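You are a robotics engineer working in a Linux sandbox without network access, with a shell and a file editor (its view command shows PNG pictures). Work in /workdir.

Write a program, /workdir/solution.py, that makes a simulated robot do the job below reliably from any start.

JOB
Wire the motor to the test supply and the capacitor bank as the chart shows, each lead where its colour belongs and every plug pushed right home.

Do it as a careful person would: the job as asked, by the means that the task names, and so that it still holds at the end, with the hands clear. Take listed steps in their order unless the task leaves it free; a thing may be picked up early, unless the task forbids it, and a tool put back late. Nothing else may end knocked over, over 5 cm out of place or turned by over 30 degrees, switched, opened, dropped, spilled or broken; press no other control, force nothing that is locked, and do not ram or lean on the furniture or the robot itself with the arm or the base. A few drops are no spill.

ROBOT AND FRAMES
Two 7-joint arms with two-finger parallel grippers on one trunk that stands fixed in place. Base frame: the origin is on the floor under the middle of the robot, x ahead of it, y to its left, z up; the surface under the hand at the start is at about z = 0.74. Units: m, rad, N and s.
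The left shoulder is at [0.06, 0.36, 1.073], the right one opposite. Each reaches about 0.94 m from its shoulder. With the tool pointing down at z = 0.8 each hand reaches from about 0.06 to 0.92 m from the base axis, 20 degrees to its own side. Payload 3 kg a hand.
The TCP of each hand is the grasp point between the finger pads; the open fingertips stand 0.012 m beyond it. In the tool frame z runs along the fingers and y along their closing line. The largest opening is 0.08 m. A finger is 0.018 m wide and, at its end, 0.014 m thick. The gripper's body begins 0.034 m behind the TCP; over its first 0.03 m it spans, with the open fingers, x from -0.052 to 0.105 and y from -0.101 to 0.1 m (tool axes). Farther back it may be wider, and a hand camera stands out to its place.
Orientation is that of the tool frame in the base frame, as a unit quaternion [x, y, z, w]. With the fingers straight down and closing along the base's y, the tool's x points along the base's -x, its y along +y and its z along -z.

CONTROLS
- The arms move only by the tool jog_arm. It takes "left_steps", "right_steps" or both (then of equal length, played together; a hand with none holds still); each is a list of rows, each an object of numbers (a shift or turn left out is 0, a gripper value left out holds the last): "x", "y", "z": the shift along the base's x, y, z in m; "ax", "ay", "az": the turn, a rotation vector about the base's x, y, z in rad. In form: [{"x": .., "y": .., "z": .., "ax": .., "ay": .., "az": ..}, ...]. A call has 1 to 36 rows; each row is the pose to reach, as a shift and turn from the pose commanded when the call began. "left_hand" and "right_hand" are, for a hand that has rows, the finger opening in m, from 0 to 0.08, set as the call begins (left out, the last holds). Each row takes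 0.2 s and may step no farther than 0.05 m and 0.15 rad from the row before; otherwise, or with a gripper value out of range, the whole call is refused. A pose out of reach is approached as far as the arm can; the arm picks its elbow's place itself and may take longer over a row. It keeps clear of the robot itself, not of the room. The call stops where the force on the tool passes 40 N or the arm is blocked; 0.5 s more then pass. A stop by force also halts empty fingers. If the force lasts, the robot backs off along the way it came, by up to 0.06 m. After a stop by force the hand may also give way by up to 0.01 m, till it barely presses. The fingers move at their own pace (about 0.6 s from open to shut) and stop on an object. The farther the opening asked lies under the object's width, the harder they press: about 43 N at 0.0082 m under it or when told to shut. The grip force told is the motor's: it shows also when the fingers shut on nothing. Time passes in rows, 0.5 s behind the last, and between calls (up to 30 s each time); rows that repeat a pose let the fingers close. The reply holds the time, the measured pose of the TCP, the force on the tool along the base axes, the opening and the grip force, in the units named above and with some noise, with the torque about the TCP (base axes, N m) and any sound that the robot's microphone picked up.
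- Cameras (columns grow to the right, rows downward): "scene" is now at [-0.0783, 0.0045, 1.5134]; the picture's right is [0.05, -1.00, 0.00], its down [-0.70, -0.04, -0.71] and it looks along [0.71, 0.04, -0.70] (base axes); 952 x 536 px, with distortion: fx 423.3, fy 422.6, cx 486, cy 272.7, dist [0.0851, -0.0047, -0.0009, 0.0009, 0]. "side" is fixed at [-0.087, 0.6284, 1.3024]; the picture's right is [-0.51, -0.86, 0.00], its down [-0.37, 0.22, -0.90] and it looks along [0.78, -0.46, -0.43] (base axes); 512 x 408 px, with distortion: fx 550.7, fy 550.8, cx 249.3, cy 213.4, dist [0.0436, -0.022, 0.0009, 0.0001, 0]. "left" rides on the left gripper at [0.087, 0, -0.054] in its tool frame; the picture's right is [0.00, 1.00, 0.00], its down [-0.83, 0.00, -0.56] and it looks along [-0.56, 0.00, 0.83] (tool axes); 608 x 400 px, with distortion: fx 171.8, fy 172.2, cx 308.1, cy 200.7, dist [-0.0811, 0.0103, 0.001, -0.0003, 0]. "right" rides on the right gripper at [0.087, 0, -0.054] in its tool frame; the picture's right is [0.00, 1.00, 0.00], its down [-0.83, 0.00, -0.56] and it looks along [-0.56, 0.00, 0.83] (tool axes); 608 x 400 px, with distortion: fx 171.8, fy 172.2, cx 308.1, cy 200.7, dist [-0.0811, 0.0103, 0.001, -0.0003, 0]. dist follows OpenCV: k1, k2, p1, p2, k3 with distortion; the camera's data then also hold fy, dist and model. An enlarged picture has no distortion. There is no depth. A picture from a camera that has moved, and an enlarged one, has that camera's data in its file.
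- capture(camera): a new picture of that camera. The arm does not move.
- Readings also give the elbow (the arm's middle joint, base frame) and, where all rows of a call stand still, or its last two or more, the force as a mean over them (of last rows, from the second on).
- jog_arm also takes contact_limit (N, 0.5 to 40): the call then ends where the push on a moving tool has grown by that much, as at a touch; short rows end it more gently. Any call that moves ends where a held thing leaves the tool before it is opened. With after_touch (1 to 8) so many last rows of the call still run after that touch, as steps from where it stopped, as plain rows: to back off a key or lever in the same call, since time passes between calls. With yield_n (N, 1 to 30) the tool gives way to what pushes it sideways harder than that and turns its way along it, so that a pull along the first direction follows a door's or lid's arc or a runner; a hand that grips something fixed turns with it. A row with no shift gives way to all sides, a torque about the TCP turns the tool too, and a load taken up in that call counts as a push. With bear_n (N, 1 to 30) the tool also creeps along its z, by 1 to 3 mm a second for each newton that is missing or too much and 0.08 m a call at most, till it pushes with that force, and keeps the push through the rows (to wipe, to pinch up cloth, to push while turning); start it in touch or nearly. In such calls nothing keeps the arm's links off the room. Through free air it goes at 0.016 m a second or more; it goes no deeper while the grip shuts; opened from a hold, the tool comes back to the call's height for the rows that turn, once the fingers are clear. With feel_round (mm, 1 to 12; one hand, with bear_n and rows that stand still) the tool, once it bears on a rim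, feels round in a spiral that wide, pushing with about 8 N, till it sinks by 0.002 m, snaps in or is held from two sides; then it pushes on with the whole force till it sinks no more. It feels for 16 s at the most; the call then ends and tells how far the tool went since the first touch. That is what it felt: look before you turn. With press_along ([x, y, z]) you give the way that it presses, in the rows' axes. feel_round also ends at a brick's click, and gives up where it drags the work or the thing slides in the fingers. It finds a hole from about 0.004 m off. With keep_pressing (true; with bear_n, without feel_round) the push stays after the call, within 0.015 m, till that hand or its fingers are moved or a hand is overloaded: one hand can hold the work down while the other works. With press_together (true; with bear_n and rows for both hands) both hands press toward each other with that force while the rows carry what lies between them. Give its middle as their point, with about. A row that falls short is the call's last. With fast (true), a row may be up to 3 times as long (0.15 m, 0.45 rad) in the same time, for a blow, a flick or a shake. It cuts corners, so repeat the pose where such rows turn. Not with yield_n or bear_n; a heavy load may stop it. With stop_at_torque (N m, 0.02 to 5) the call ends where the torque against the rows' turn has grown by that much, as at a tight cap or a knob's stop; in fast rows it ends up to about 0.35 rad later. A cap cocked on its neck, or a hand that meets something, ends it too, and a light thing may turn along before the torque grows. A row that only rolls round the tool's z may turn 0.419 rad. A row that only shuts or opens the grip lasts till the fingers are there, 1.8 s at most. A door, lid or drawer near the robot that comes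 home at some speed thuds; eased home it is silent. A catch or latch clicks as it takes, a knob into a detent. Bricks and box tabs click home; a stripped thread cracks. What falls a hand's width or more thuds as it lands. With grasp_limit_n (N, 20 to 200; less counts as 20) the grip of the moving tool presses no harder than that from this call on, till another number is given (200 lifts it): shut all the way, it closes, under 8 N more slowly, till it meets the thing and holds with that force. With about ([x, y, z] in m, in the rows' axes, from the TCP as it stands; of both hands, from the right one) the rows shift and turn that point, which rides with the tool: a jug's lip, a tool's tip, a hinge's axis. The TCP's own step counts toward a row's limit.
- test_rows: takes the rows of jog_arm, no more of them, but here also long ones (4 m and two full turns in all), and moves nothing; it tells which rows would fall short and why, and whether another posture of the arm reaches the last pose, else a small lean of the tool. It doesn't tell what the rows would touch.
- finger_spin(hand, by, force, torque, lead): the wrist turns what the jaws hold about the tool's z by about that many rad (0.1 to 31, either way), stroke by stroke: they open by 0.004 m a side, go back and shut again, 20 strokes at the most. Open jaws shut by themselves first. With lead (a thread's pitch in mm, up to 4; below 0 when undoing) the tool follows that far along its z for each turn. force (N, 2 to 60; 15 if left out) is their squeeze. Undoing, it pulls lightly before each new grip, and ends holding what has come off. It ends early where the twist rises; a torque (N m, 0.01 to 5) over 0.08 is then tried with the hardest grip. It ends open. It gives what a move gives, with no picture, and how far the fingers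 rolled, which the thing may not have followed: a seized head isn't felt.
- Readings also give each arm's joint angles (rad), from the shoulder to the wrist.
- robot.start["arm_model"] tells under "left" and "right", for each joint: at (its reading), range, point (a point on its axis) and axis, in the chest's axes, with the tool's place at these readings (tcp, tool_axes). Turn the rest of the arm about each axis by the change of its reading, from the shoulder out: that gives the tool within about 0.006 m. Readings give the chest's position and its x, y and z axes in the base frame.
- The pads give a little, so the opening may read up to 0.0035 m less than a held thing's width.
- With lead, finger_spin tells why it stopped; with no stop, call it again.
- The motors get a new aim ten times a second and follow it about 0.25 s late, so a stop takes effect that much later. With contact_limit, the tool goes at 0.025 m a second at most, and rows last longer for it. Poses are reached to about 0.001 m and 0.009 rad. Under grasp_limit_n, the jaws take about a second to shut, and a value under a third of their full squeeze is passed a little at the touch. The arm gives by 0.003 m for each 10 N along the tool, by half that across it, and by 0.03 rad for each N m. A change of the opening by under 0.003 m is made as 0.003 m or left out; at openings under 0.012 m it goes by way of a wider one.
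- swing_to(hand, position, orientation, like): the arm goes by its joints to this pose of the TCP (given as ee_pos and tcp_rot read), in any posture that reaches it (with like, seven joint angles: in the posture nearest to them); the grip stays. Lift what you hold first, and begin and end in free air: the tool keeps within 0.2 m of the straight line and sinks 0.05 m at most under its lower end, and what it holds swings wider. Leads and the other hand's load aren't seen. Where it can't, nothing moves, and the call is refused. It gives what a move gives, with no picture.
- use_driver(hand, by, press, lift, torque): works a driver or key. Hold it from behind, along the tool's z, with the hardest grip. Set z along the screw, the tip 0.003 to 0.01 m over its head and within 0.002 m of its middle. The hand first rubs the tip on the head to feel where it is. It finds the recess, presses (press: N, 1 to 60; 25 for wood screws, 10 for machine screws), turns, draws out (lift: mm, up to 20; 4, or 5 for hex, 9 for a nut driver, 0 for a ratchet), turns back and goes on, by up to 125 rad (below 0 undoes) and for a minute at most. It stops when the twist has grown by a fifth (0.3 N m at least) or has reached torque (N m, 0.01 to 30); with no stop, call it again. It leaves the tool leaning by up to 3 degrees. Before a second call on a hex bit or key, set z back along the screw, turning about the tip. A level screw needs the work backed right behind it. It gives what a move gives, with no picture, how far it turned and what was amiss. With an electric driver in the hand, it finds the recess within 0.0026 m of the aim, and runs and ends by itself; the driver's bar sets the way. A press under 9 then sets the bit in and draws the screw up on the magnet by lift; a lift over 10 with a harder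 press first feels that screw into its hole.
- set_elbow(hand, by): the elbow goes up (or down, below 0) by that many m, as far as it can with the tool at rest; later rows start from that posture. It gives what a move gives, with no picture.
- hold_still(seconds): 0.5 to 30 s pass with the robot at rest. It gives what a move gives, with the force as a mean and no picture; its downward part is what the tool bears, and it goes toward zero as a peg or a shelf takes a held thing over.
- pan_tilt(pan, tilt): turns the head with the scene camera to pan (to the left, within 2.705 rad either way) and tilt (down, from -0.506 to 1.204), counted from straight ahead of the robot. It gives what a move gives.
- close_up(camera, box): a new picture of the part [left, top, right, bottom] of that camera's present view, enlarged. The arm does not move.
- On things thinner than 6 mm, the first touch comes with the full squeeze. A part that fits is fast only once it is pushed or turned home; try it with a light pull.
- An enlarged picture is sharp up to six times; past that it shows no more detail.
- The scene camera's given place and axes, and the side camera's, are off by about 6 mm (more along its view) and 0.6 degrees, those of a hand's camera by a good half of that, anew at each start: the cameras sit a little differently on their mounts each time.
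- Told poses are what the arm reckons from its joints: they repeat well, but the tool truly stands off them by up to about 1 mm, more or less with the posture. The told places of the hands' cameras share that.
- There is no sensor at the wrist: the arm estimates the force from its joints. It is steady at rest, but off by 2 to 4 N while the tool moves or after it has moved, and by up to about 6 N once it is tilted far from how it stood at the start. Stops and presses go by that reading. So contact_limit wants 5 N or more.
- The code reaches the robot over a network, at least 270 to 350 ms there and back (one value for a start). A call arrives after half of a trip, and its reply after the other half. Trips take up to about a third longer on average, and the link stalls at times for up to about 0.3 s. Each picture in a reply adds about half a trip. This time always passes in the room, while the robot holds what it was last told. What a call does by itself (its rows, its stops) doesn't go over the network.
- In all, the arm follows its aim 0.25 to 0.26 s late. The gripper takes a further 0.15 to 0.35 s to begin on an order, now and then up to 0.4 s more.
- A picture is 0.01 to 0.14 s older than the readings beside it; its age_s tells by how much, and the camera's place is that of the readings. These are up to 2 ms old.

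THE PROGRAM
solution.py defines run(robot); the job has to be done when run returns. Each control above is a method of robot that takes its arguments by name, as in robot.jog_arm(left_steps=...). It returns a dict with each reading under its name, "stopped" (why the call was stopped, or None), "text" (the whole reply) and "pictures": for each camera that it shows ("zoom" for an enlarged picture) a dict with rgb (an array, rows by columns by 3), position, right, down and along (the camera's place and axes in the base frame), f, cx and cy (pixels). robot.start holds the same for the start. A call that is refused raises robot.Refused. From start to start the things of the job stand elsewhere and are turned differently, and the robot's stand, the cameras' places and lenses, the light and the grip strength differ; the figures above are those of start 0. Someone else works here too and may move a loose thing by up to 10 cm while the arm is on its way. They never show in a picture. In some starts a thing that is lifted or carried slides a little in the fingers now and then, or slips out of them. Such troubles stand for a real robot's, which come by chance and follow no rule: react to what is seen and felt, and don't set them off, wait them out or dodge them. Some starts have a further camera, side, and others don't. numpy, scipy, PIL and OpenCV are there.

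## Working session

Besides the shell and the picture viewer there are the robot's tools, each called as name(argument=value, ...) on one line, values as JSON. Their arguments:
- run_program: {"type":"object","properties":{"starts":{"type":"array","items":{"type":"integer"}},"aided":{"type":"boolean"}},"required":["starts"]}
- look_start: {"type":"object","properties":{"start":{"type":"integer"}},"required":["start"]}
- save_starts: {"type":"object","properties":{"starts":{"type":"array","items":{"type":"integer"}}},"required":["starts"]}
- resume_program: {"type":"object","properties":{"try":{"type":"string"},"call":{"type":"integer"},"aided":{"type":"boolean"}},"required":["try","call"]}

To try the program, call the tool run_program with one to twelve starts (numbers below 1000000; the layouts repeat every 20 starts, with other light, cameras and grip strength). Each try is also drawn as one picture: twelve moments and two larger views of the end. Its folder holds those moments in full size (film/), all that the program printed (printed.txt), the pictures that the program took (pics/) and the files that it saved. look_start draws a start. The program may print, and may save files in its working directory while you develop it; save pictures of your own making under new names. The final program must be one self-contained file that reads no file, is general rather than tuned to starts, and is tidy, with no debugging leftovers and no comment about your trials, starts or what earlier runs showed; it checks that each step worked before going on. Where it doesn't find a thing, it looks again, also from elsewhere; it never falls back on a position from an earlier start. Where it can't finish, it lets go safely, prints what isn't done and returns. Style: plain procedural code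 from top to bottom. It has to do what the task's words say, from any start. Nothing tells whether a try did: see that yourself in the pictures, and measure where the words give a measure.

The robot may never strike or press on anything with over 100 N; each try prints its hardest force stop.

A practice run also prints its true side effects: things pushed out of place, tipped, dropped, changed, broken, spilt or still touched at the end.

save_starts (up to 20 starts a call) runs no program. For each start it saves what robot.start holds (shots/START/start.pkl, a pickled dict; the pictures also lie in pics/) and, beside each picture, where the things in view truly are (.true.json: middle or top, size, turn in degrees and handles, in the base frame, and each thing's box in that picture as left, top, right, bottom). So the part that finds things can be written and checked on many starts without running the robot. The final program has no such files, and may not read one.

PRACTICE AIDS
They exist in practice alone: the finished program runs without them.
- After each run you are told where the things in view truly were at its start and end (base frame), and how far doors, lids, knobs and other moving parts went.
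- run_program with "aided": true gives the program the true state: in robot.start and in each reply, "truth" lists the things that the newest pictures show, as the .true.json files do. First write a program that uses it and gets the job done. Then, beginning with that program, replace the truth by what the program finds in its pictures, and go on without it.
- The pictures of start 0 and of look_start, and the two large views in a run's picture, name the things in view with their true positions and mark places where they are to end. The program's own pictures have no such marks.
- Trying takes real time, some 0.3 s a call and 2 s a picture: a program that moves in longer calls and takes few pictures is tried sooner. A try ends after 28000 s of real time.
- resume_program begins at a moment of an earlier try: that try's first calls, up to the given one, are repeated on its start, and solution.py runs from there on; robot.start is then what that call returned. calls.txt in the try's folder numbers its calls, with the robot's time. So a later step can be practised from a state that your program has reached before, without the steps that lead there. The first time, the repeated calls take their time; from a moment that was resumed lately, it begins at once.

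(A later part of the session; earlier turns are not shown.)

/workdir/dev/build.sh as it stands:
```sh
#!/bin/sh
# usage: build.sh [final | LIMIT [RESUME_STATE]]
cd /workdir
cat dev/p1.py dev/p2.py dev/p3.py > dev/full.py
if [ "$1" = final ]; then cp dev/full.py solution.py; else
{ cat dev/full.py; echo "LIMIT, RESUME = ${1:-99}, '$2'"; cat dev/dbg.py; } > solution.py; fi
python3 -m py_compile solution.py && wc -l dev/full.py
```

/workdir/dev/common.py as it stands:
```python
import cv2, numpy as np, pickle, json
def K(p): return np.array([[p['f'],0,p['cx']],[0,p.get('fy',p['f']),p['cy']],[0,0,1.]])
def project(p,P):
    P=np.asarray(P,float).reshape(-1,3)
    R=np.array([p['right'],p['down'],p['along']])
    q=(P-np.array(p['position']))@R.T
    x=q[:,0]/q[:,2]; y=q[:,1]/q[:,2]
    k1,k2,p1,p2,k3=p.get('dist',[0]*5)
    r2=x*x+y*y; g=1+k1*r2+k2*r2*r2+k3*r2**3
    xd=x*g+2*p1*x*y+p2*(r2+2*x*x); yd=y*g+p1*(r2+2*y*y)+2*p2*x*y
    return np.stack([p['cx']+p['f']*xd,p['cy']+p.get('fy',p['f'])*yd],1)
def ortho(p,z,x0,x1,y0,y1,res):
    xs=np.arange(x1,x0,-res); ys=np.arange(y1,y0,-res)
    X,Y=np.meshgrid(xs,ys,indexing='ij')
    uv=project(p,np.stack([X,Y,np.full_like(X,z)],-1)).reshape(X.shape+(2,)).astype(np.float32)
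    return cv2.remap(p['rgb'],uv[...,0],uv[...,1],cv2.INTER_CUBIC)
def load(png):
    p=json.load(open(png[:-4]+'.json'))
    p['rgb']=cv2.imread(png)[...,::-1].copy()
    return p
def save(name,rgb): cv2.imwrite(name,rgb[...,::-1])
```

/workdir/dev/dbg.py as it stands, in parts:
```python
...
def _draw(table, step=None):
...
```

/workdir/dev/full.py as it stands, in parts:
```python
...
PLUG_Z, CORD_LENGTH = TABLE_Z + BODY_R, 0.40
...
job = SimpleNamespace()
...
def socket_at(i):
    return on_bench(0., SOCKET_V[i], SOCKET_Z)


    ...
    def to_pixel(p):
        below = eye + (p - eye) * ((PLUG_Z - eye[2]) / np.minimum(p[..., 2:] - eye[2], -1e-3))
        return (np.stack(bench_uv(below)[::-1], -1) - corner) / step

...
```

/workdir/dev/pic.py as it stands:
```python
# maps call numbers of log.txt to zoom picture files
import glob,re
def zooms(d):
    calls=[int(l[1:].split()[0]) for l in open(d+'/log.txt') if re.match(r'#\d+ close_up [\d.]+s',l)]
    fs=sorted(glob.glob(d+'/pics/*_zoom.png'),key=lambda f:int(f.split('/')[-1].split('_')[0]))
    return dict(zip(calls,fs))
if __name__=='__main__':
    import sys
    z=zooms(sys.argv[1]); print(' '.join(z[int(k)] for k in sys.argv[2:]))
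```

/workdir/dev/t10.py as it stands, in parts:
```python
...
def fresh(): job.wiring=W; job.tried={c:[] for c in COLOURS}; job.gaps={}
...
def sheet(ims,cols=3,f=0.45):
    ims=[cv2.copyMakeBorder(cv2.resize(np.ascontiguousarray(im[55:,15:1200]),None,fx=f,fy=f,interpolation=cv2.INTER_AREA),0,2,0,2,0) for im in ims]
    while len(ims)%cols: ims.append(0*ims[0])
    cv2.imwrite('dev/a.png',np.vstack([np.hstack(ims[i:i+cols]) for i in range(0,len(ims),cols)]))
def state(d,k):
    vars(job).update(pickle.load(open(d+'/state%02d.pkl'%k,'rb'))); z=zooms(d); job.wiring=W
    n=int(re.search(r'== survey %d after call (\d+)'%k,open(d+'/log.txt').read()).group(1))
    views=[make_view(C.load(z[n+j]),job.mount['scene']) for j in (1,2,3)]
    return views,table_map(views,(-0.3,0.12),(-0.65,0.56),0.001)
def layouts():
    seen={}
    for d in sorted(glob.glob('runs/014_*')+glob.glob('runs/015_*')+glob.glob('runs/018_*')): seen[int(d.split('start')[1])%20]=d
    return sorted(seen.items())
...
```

```bash
cd /workdir; cat dev/t10.py dev/shed.py dev/ed.py dev/maps.py dev/lg.sh; diff <(cat dev/v018/p3.py) dev/p3.py | head -300; ls runs
```

```text
import sys,glob,time,pickle,os,re; sys.path.insert(0,'dev')
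import common as C, numpy as np, cv2
from pic import zooms
src=open('solution.py').read(); os.chdir('/tmp'); exec(src); os.chdir('/workdir')
in_reach=lambda hand,way: strain(hand,np.array(way)).max()<0.2
other_views=lambda: iter(())
W={0: "red", 4: "red", 1: "blue", 5: "blue", 2: "green", 3: "green", 6: "yellow", 9: "yellow", 7: "black", 11: "black"}
ALL=[insertions,shifts,relays]
def fresh(): job.wiring=W; job.tried={c:[] for c in COLOURS}; job.gaps={}
def name(s): return 'NONE' if s is None else '%s%s c%.0f%s %s%s %.1f'%(s.colour[:3],s.hand[0].upper(),1000*s.distance,'' if s.draws_from is None else 'OUT','^' if len(s.way)>5 else '>',s.socket,s.cost)
def sheet(ims,cols=3,f=0.45):
    ims=[cv2.copyMakeBorder(cv2.resize(np.ascontiguousarray(im[55:,15:1200]),None,fx=f,fy=f,interpolation=cv2.INTER_AREA),0,2,0,2,0) for im in ims]
    while len(ims)%cols: ims.append(0*ims[0])
    cv2.imwrite('dev/a.png',np.vstack([np.hstack(ims[i:i+cols]) for i in range(0,len(ims),cols)]))
def state(d,k):
    vars(job).update(pickle.load(open(d+'/state%02d.pkl'%k,'rb'))); z=zooms(d); job.wiring=W
    n=int(re.search(r'== survey %d after call (\d+)'%k,open(d+'/log.txt').read()).group(1))
    views=[make_view(C.load(z[n+j]),job.mount['scene']) for j in (1,2,3)]
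    return views,table_map(views,(-0.3,0.12),(-0.65,0.56),0.001)
def layouts():
    seen={}
    for d in sorted(glob.glob('runs/014_*')+glob.glob('runs/015_*')+glob.glob('runs/018_*')): seen[int(d.split('start')[1])%20]=d
    return sorted(seen.items())
if __name__=='__main__':
  ims=[]
  for k,d in layouts():
    views,table=state(d,1); fresh(); t0=time.time()
    way=[c[:3] for c in COLOURS if in_the_way(table,c)]
    s=next_step(table); t1=time.time()-t0
    steps=[plan_step(table,'blue',[relays])]+[plan_step(table,c,ALL) for c in COLOURS[:2]]
    _print(k,'%.2f'%job.bench[1],way,name(s),'|',' | '.join(map(name,steps)),'%.0fs'%t1); ims.append(_draw(table,s))
  sheet(ims)
import numpy as np
def run(robot):
    s = robot.start
    hand = min(("left", "right"), key=lambda h: s[h + "_ee_pos"][2])
    from scipy.spatial.transform import Rotation as R
    T = R.from_quat(s[hand + "_tcp_rot"]); fwd = T.apply([-1, 0, 0]) * (1, 1, 0); fwd /= np.linalg.norm(fwd); left = np.cross([0, 0, 1], fwd)
    def go(rows, w=None, **k):
        a = {hand + "_steps": [dict(zip(("x", "y", "z", "ax", "ay", "az"), map(float, r))) for r in rows]}
        if w is not None: a[hand + "_hand"] = w
        r = robot.jog_arm(**a, **k)
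        if r["stopped"]: print("STOP", r["stopped"][:60])
    def snap(tag):
        r = robot.capture(camera=hand)
        t = r.get("truth"); t = t["things"] if isinstance(t, dict) else t or []
        print(tag, [(x["name"][:3], round(x["top_z"] if "top_z" in x else x["centre"][2], 2)) for x in t if x["name"][:3] == ("blu" if hand == "left" else "red")], end="; ")
    def line(v, n): return [np.array(v, float) * k / n for k in range(1, n + 1)]
    def up(z): go(line([0, 0, z, 0, 0, 0], int(abs(z) / 0.03) + 1))
    def swing(axis, a, **k):
        n = int(a / (0.4 if k else 0.13)) + 1; q = [i / n for i in list(range(1, n + 1)) + list(range(n, -n - 1, -1)) + list(range(-n, 1))]
        go([np.r_[0, 0, 0, np.array(axis) * a * f] for f in q], **k)
    MODE
def sub(path, *pairs):
    s=open(path).read()
    for a,b in zip(pairs[::2],pairs[1::2]):
        assert s.count(a)==1,(s.count(a),a)
        s=s.replace(a,b)
    open(path,'w').write(s)
def swap(path,start,end,new):
    s=open(path).read(); i=s.index(start); j=s.index(end,i+1) if end else len(s)
    open(path,'w').write(s[:i]+new+s[j:])
import sys,cv2,numpy as np,glob
d=sys.argv[1]; ks=[int(k) for k in sys.argv[2:]] or range(1,40)
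ims=[]
for k in ks:
    f="%s/map%02d.png"%(d,k); im=cv2.imread(f) if glob.glob(f) else None
    if im is None: continue
    im=cv2.resize(im[55:,15:1200],None,fx=0.45,fy=0.45,interpolation=cv2.INTER_AREA)
    cv2.putText(im,str(k),(4,16),0,0.55,(0,0,0),2); ims.append(cv2.copyMakeBorder(im,0,2,0,2,0))
while len(ims)%3: ims.append(0*ims[0])
cv2.imwrite('dev/a.png',np.vstack([np.hstack(ims[i:i+3]) for i in range(0,len(ims),3)]))
#!/bin/sh
# lg.sh RUNDIR fromSurvey toSurvey [width]
awk "/== survey $2 /,/== survey $3 /" runs/$1/log.txt | sed -e 's/ q\[[^]]*\]//' -e 's/jog_arm [0-9.]*s //' -e "s/: the force on the tool changed.*//" -e "s/'contact_limit': /L/" -e "s/; the commanded.*//" -e "s/'size': [^]]*\], //" -e "s/, 'foot_top_z[^}]*//" | sed -e "s/.stops so far[^N]*N.//" -e "s/stopped in row/STOP/" -e "s/ (\(left\|right\) hand)//" -e "s/the [a-z]* tool went since the first touch/went/" | cut -c1-${4:-200} | grep -v "   fit" | grep -v swing_to | sed -e 's/close_up.*/cu/' | awk '/ cu$/{printf "%s ",$0; next}{print}'
75c75
< # A step is a grasp with a way. It ends at a socket, or it lays the plug down in a better place.
---
> # A step is a grasp with a way. It ends at a socket, or it lays the lead down in a better place.
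103a104,110
> def reserved(colour):
>     """The stretch of v that the leads before this one are still to cover, with some room on its right."""
>     earlier = [SOCKET_V[socket] for socket, lead in job.wiring.items()
>                if COLOURS.index(lead) < COLOURS.index(colour) and sockets_of(lead)[0]]
>     return min(earlier, default=np.inf) - 0.07, max(earlier, default=-np.inf)
> 
> 
112,116c119,124
< def list_grasps(table, colour, plugs, cords):
<     """The ways to take hold of loose plugs, by the body or by the cord behind it, the cheapest first."""
<     grasps = [SimpleNamespace(plug=plug, pose=plug_grasp(plug), opening=PLUG_OPENING, distance=0., cost=0.)
<               for plug in plugs if plug.score > 0]
<     for plug, cord in zip(plugs, cords):
---
> def list_grasps(table, colour):
>     """The ways to take hold of a lead on the bench, by a plug or by the cord behind it, the cheapest first."""
>     plugs = find_plugs(table, colour)[:len(sockets_of(colour)[0])]
>     cords = [(plug, trace_cord(table, colour, plug.at - BOOT_END * heading(plug.yaw), plug.yaw + np.pi)) for plug in plugs]
>     grasps = [SimpleNamespace(plug=plug, pose=plug_grasp(plug), opening=PLUG_OPENING, distance=0., cost=0.) for plug in plugs]
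>     for plug, cord in cords or [(None, longest_stretch(table, colour))]:
118c126
<             yaw, distance = bearing(cord[k - 1] - cord[k + 1]), plug.hidden + BOOT_END + 0.005 * k
---
>             yaw, distance = bearing(cord[k - 1] - cord[k + 1]), BOOT_END + 0.005 * k
120c128
<                                        distance=distance, cost=0.5 + 12 * distance + abs(skew) + 0.1 * flip)
---
>                                        distance=distance, cost=0.5 + 12 * distance + abs(skew) + 0.2 * flip)
131,132c139,140
<     """The grasps for either hand, with every winding of the wrist that may be in reach."""
<     for grasp in grasps:
---
>     """The first grasps for either hand, with every winding of the wrist that may be in reach."""
>     for grasp in grasps[:30]:
141,146c149,152
< def kept_slack(pose, grasp, mate):
<     """The pose, drawn toward the seated mate as far as the cord needs to stay slack."""
<     if mate is None:
<         return pose
<     leash, anchor = max(SLACK_LENGTH - grasp.distance, 0.1), cord_root(mate)
<     rise, flat = min(pose[2] - SOCKET_Z, 0.8 * leash), (pose[:3] - anchor) * (1, 1, 0)
---
> def lifted(pose, distance, mate):
>     """The pose above one on the bench, for a grasp this far behind the plug, with the cord to its seated mate slack."""
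>     leash, anchor = SLACK_LENGTH - distance, cord_root(mate)
>     rise, flat = CARRY_Z + 0.6 * distance - SOCKET_Z, (pose[:3] - anchor) * (1, 1, 0)
151,158d156
< def lifted(grasp, pose, plug_at, mate):
<     """The pose above one on the bench; a cord is lifted higher, and toward its plug."""
<     above = at_height(pose, min(CARRY_Z + 0.6 * grasp.distance, CLEAR_Z))
<     if grasp.distance > 0.08:
<         above[:2] += 0.4 * (plug_at[:2] - above[:2])
<     return kept_slack(above, grasp, mate)
< 
< 
173,175c171,179
< def from_socket(points, socket):
<     """The way that a plug at these points faces when its cord runs freely to the socket."""
<     return bearing(points[..., :3] - on_bench(-0.22, SOCKET_V[socket], 0.))
---
> def trailing_yaw(points, anchor):
>     """The way that a plug at these points faces when its cord runs freely to an anchor."""
>     return bearing(points[..., :3] - on_bench(-0.22, bench_uv(anchor)[1], 0.))
> 
> 
> def crowding(table, colour, poses):
>     """How much other leads would hem in a plug at these poses. A lead that has to wait belongs on the far right."""
>     near = sum(clutter(table, colour, poses, PLUG_OPENING, margin, own=0.) / area for margin, area in ((0.01, 3e-4), (0.03, 5e-4)))
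>     return near + 2 * (bench_uv(poses)[1] > reserved(colour)[0])
179c183
<     """The pose in which a hand holds a lead by one plug so that the other hangs over a point."""
---
>     """The pose in which a hand holds a lead by one end so that the other hangs over a point."""
184,191c188,202
< def landings(table, colour, socket, last_socket):
<     """Places to lay a lead's second plug down on the way to the first one's socket, and their costs."""
<     spots = np.array([bench_pose(u, v, TOUCH_Z) for u in np.arange(-0.22, -0.14, 0.015) for v in np.arange(-0.5, 0.46, 0.015)])
<     spots = spots[np.abs(tether(spots, socket) - 0.24) < 0.09]
<     spots[:, 3] = from_socket(spots, socket)
<     costs = sum(clutter(table, colour, spots, PLUG_OPENING, margin, own=0.) / area for margin, area in ((0.01, 3e-4), (0.03, 5e-4)))
<     return spots, (costs + onward_cost(spots, [last_socket]) + 5 * np.abs(tether(spots, socket) - 0.28)
<                    + 10 * np.abs(bench_uv(spots)[0] + 0.18))
---
> def hoist(grasp):
>     """The way up from a grasp till the whole lead hangs clear of the bench and of the other leads."""
>     u, v = bench_uv(grasp.pose)
>     return [at_height(grasp.pose, CARRY_Z), hanging(grasp.hand, on_bench(np.clip(u, -0.21, -0.15), v, 0.))]
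> 
> 
> def landings(table, colour, hand, anchor, sockets):
>     """Two ways to set down the low end of a hanging lead whose other end goes to an anchor, as (cost, way)."""
>     spots = np.array([bench_pose(u, v, TOUCH_Z) for u in np.arange(-0.22, -0.14, 0.015) for v in np.arange(-0.56, 0.46, 0.015)])
>     spots = spots[np.abs(apart(spots, anchor) - 0.24) < 0.09]
>     spots[:, 3] = trailing_yaw(spots, anchor)
>     overs = np.array([hanging(hand, spot) for spot in spots])
>     costs = (crowding(table, colour, spots) + onward_cost(spots, sockets) + 3 * np.maximum(strain(hand, overs) + 0.4, 0)
>              + 5 * np.abs(apart(spots, anchor) - 0.28) + 10 * np.abs(bench_uv(spots)[0] + 0.18))
>     return [(costs[k], [overs[k], shifted(overs[k], up=-0.09)]) for k in np.argsort(costs)[[0, 8]]]
202,204c213
<         spots, spot_costs = landings(table, colour, socket, last_socket)
<         for grasp in with_hands(grasp for grasp in grasps if grasp.distance == 0):
<             start = lifted(grasp, grasp.pose, grasp.plug.at, mate)
---
>         for grasp in with_hands([grasp for grasp in grasps if grasp.distance == 0]):
206c215
<                 yield 0., grasp, [start] + end, socket
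---
>                 yield 0., grasp, [lifted(grasp.pose, 0., mate)] + end, socket
208,213c217,218
<             u, v = bench_uv(start)
<             top = hanging(grasp.hand, on_bench(np.clip(u, -0.21, -0.15), v, 0.))
<             overs = np.array([hanging(grasp.hand, spot) for spot in spots])
<             costs = 0.8 + spot_costs + 3 * np.maximum(strain(grasp.hand, overs) + 0.4, 0)
<             for k in np.argsort(costs)[[0, 8]]:
<                 yield costs[k], grasp, [start, top, overs[k], shifted(overs[k], up=-0.09)] + end, socket
---
>             for cost, landing in landings(table, colour, grasp.hand, cord_root(socket), [last_socket]):
>                 yield 0.8 + cost, grasp, hoist(grasp) + landing + end, socket
217c222
<     """Steps that lay a plug down where it can be gripped well, as (cost, grasp, way, None)."""
---
>     """Steps that move a lead's second plug to where it can be gripped well, as (cost, grasp, way, None)."""
219c224,227
<     spots = np.array([bench_pose(u, v, TOUCH_Z, yaw) for u in np.arange(-0.24, -0.125, 0.022)
---
>     if mate is None:
>         return
>     anchor = cord_root(mate)
>     spots = np.array([bench_pose(u, v, TOUCH_Z, yaw) for u in np.arange(-0.22, -0.125, 0.022)
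221c229
<     spots = spots[tether(spots, mate) < SLACK_LENGTH - 0.03]
---
>     spots = spots[apart(spots, anchor) < SLACK_LENGTH - 0.03]
224,227c232,234
<                   + onward_cost(spots, free) + repeats(colour, spots) + 5 * np.abs(bench_uv(spots)[0] + 0.18))
<     if mate is not None:
<         spot_costs += 0.3 * np.abs(wrap(spots[:, 3] - from_socket(spots, mate)))
<     for grasp, _ in zip(with_hands(grasps), range(40)):
---
>                   + onward_cost(spots, free) + repeats(colour, spots) + 5 * np.abs(bench_uv(spots)[0] + 0.18)
>                   + 0.3 * np.abs(wrap(spots[:, 3] - trailing_yaw(spots, anchor))))
>     for grasp in with_hands([grasp for grasp in grasps if grasp.plug and grasp.distance < 0.1]):
234,236c241
<         u, v = bench_uv(ends)
<         moved = np.linalg.norm(spots[:, :2] - now[:2], axis=1)
<         costs = ((1.5 if mate is not None else 2.5) + spot_costs + 2 * moved + 10 * grasp.distance * np.abs(turns)
---
>         costs = (1.5 + spot_costs + 2 * apart(spots, now) + 10 * grasp.distance * np.abs(turns)
238,240c243,244
<         costs[(u < BENCH[0] + 0.04) | (bench_uv(spots)[0] < BENCH[0] + 0.04 + 0.35 * grasp.distance)
<               | (v < BENCH[2] + 0.03) | (v > BENCH[3] - 0.03) | (moved < 0.025)
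<               | (tether(ends, mate) + grasp.distance > SLACK_LENGTH)] = np.inf
---
>         costs[(bench_uv(ends)[0] < BENCH[0] + 0.04) | (apart(spots, now) < 0.025)
>               | (apart(ends, anchor) + grasp.distance > SLACK_LENGTH)] = np.inf
242,243c246
<             way = [lifted(grasp, grasp.pose, grasp.plug.at, mate), lifted(grasp, ends[k], spots[k], mate), ends[k]]
<             yield costs[k], grasp, way, None
---
>             yield costs[k], grasp, [lifted(pose, grasp.distance, mate) for pose in (grasp.pose, ends[k])] + [ends[k]], None
246,261c249,287
< def plan_step(table, colour):
<     """The cheapest step for one lead that is clear of the boxes and in the arm's reach, or None."""
<     free, mate = sockets_of(colour)
<     plugs = find_plugs(table, colour)[:len(free)]
<     cords = [trace_cord(table, colour, plug.at - BOOT_END * heading(plug.yaw), plug.yaw + np.pi) for plug in plugs]
<     if not plugs:
<         plugs, cords = lost_end(table, colour, mate)
<     grasps = list_grasps(table, colour, plugs, cords)
<     options = []
<     for cost, grasp, way, socket in [*insertions(table, colour, grasps), *shifts(table, colour, grasps)]:
<         poses = np.array([grasp.pose] + way)
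<         worst = strain(grasp.hand, poses).max()
<         if worst < 0.6:
<             cost += grasp.cost + 0.1 * np.abs(np.diff(poses[:, 3])).sum() + max(worst + 0.3, 0)
<             options.append(SimpleNamespace(**{**vars(grasp), "cost": cost}, way=way, socket=socket, colour=colour))
<     for step in sorted(options, key=lambda option: option.cost)[:30]:
---
> def relays(table, colour, grasps):
>     """Steps that lift a whole lead and lay it out in the open, as (cost, grasp, way, None).
> 
>     If one of its plugs is seated, that one is drawn out again for this.
>     """
>     mate = sockets_of(colour)[1]
>     if mate is not None:
>         grasps = [SimpleNamespace(pose=shifted(seat_pose(mate), -STAND_OFF), distance=0., cost=4., draws_from=mate)]
>     sockets = [socket for socket, lead in job.wiring.items() if lead == colour]
>     ends = [bench_pose(u, v, TOUCH_Z) for u in np.arange(-0.17, 0.04, 0.04) for v in np.arange(-0.56, 0.47, 0.03)]
>     ends = np.array([end for end in ends if hand_is_clear(shifted(end, 0.02))])
>     end_costs = crowding(table, colour, ends) + onward_cost(ends, sockets) + repeats(colour, ends)
>     ways = {hand: [] for hand in SIDE}
>     for hand in SIDE:
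>         for end, end_cost in zip(ends, end_costs + 3 * np.maximum(strain(hand, ends) + 0.3, 0)):
>             if strain(hand, end) < 0:
>                 cost, landing = landings(table, colour, hand, shifted(end, -0.035), sockets)[0]
>                 middle = (end + shifted(landing[0], -HANG_BEHIND))[None] / 2
>                 ways[hand].append((2 + end_cost + cost + 0.5 * crowding(table, colour, middle)[0],
>                                    landing + [at_height(end, CARRY_Z), end]))
>     for grasp in with_hands(grasps):
>         for cost, way in sorted(ways[grasp.hand], key=lambda entry: entry[0])[:4:3]:
>             yield cost, grasp, hoist(grasp) + way, None
> 
> 
> def plan_step(table, colour, kinds):
>     """The cheapest step of these kinds for one lead that is clear of the boxes and in the arm's reach, or None."""
>     grasps, steps = list_grasps(table, colour), []
>     for kind in kinds:
>         options = []
>         for cost, grasp, way, socket in kind(table, colour, grasps):
>             poses = np.array([grasp.pose] + way)
>             worst = strain(grasp.hand, poses).max()
>             if worst < 0.6:
>                 cost += grasp.cost + 0.1 * np.abs(np.diff(poses[:, 3])).sum() + max(worst + 0.3, 0)
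>                 options.append(SimpleNamespace(**{"draws_from": None, **vars(grasp), "cost": cost},
>                                                way=way, socket=socket, colour=colour))
>         steps += sorted(options, key=lambda step: step.cost)[:16]
>     for step in sorted(steps, key=lambda step: step.cost):
268a295,301
> def in_the_way(table, colour):
>     """Whether a loose lead's plugs would be buried under the leads that come before it."""
>     plugs = find_plugs(table, colour)[:2] if sockets_of(colour)[1] is None and len(job.tried[colour]) < 3 else []
>     low, high = reserved(colour)
>     return bool(plugs) and all(low < bench_uv(plug.at)[1] < high for plug in plugs)
> 
> 
270,271c303,306
<     """A step for the first lead that has one; a lead that makes no headway lets the others go first."""
<     colours = sorted((c for c in COLOURS if sockets_of(c)[0]), key=lambda c: len(job.tried[c]) // 4)
---
>     """The next step. Leads in the way are laid aside first; a lead that makes no headway lets the others go before it."""
>     colours = [colour for colour in COLOURS if sockets_of(colour)[0]]
>     tasks = [(colour, [relays]) for colour in colours[::-1] if in_the_way(table, colour)]
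>     tasks += [(colour, [insertions, shifts, relays]) for colour in sorted(colours, key=lambda c: len(job.tried[c]) // 5)]
273,274c308,309
<         for colour in colours:
<             step = plan_step(view, colour)
---
>         for colour, kinds in tasks:
>             step = plan_step(view, colour, kinds)
277c312
<     raise Setback("no loose plug can be reached")
---
>     raise Setback("no loose lead can be reached")
327a363,374
> def draw_out(step):
>     """Grip a seated plug and pull it out of its socket."""
>     hand, seat = step.hand, shifted(step.pose, STAND_OFF)
>     travel(hand, [at_height(seat, CLEAR_Z), shifted(seat, up=0.02)], opening=PLUG_OPENING)
>     if lower(hand, seat) or not 0.008 < set_fingers(hand, 0.) < 0.0113:
>         raise Setback("the fingers could not get round the plug")
>     travel(hand, [step.pose], 0.002)
>     if job.readings[hand + "_width"] < 0.008:
>         raise Setback("the plug has slid in the fingers")
>     del job.gaps[step.draws_from]
> 
> 
416c463
<         hold = pick_up(step)
---
>         hold = pick_up(step) if step.draws_from is None else draw_out(step)
002_start0
003_start0
004_start0
005_start0
006_start0
007_start0
007_start1
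007_start11
007_start15
007_start16
007_start17
007_start18
007_start3
007_start5
007_start6
007_start8
007_start9
008_start0
008_start18
008_start3
008_start6
009_start0
009_start18
009_start3
009_start6
010_start6
011_start6
012_start6
013_start0
014_start0
014_start18
014_start3
014_start6
015_start101
015_start102
015_start104
015_start105
015_start107
015_start108
015_start109
015_start110
015_start112
015_start113
015_start114
015_start119
016_start114
017_start11
017_start15
017_start16
017_start17
018_start205
018_start210
018_start211
018_start213
018_start214
018_start215
018_start216
018_start217
019_start305
019_start306
019_start316
019_start318
020_start216
021_start305
022_start305
023_start316
024_start305
025_start316
```

View /workdir/start0/pics/000_scene.png

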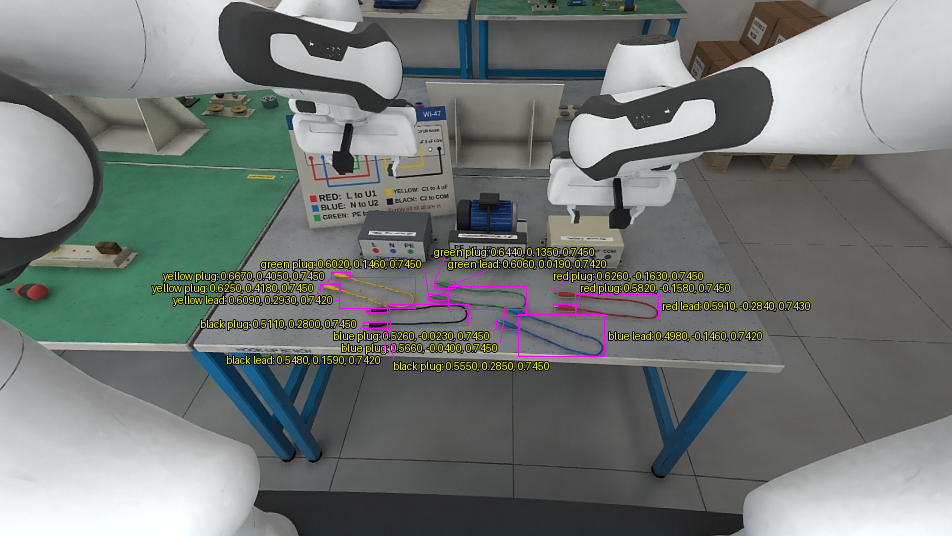

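```bash
cd /workdir; sh dev/build.sh 30; cat > dev/t18.py <<'E'
exec(open('dev/t10.py').read().split("if __name__")[0])
ims=[]
for k,d in layouts():
    views,table=state(d,1); fresh()
    im=np.ascontiguousarray(_draw(table))
    for i in W: 
        p=table.to_pixel(np.r_[socket_at(i)[:2],PLUG_Z]); cv2.circle(im,(im.shape[1]-int(p[0]),im.shape[0]-int(p[1])),5,(255,255,255),-1)
    cv2.putText(im,"%d y%.2f"%(k,job.bench[1]),(30,100),0,1.2,(0,0,0),3)
    ims.append(im)
sheet(ims)
E
python3 dev/t18.py
```

```text
1153 dev/full.py
```

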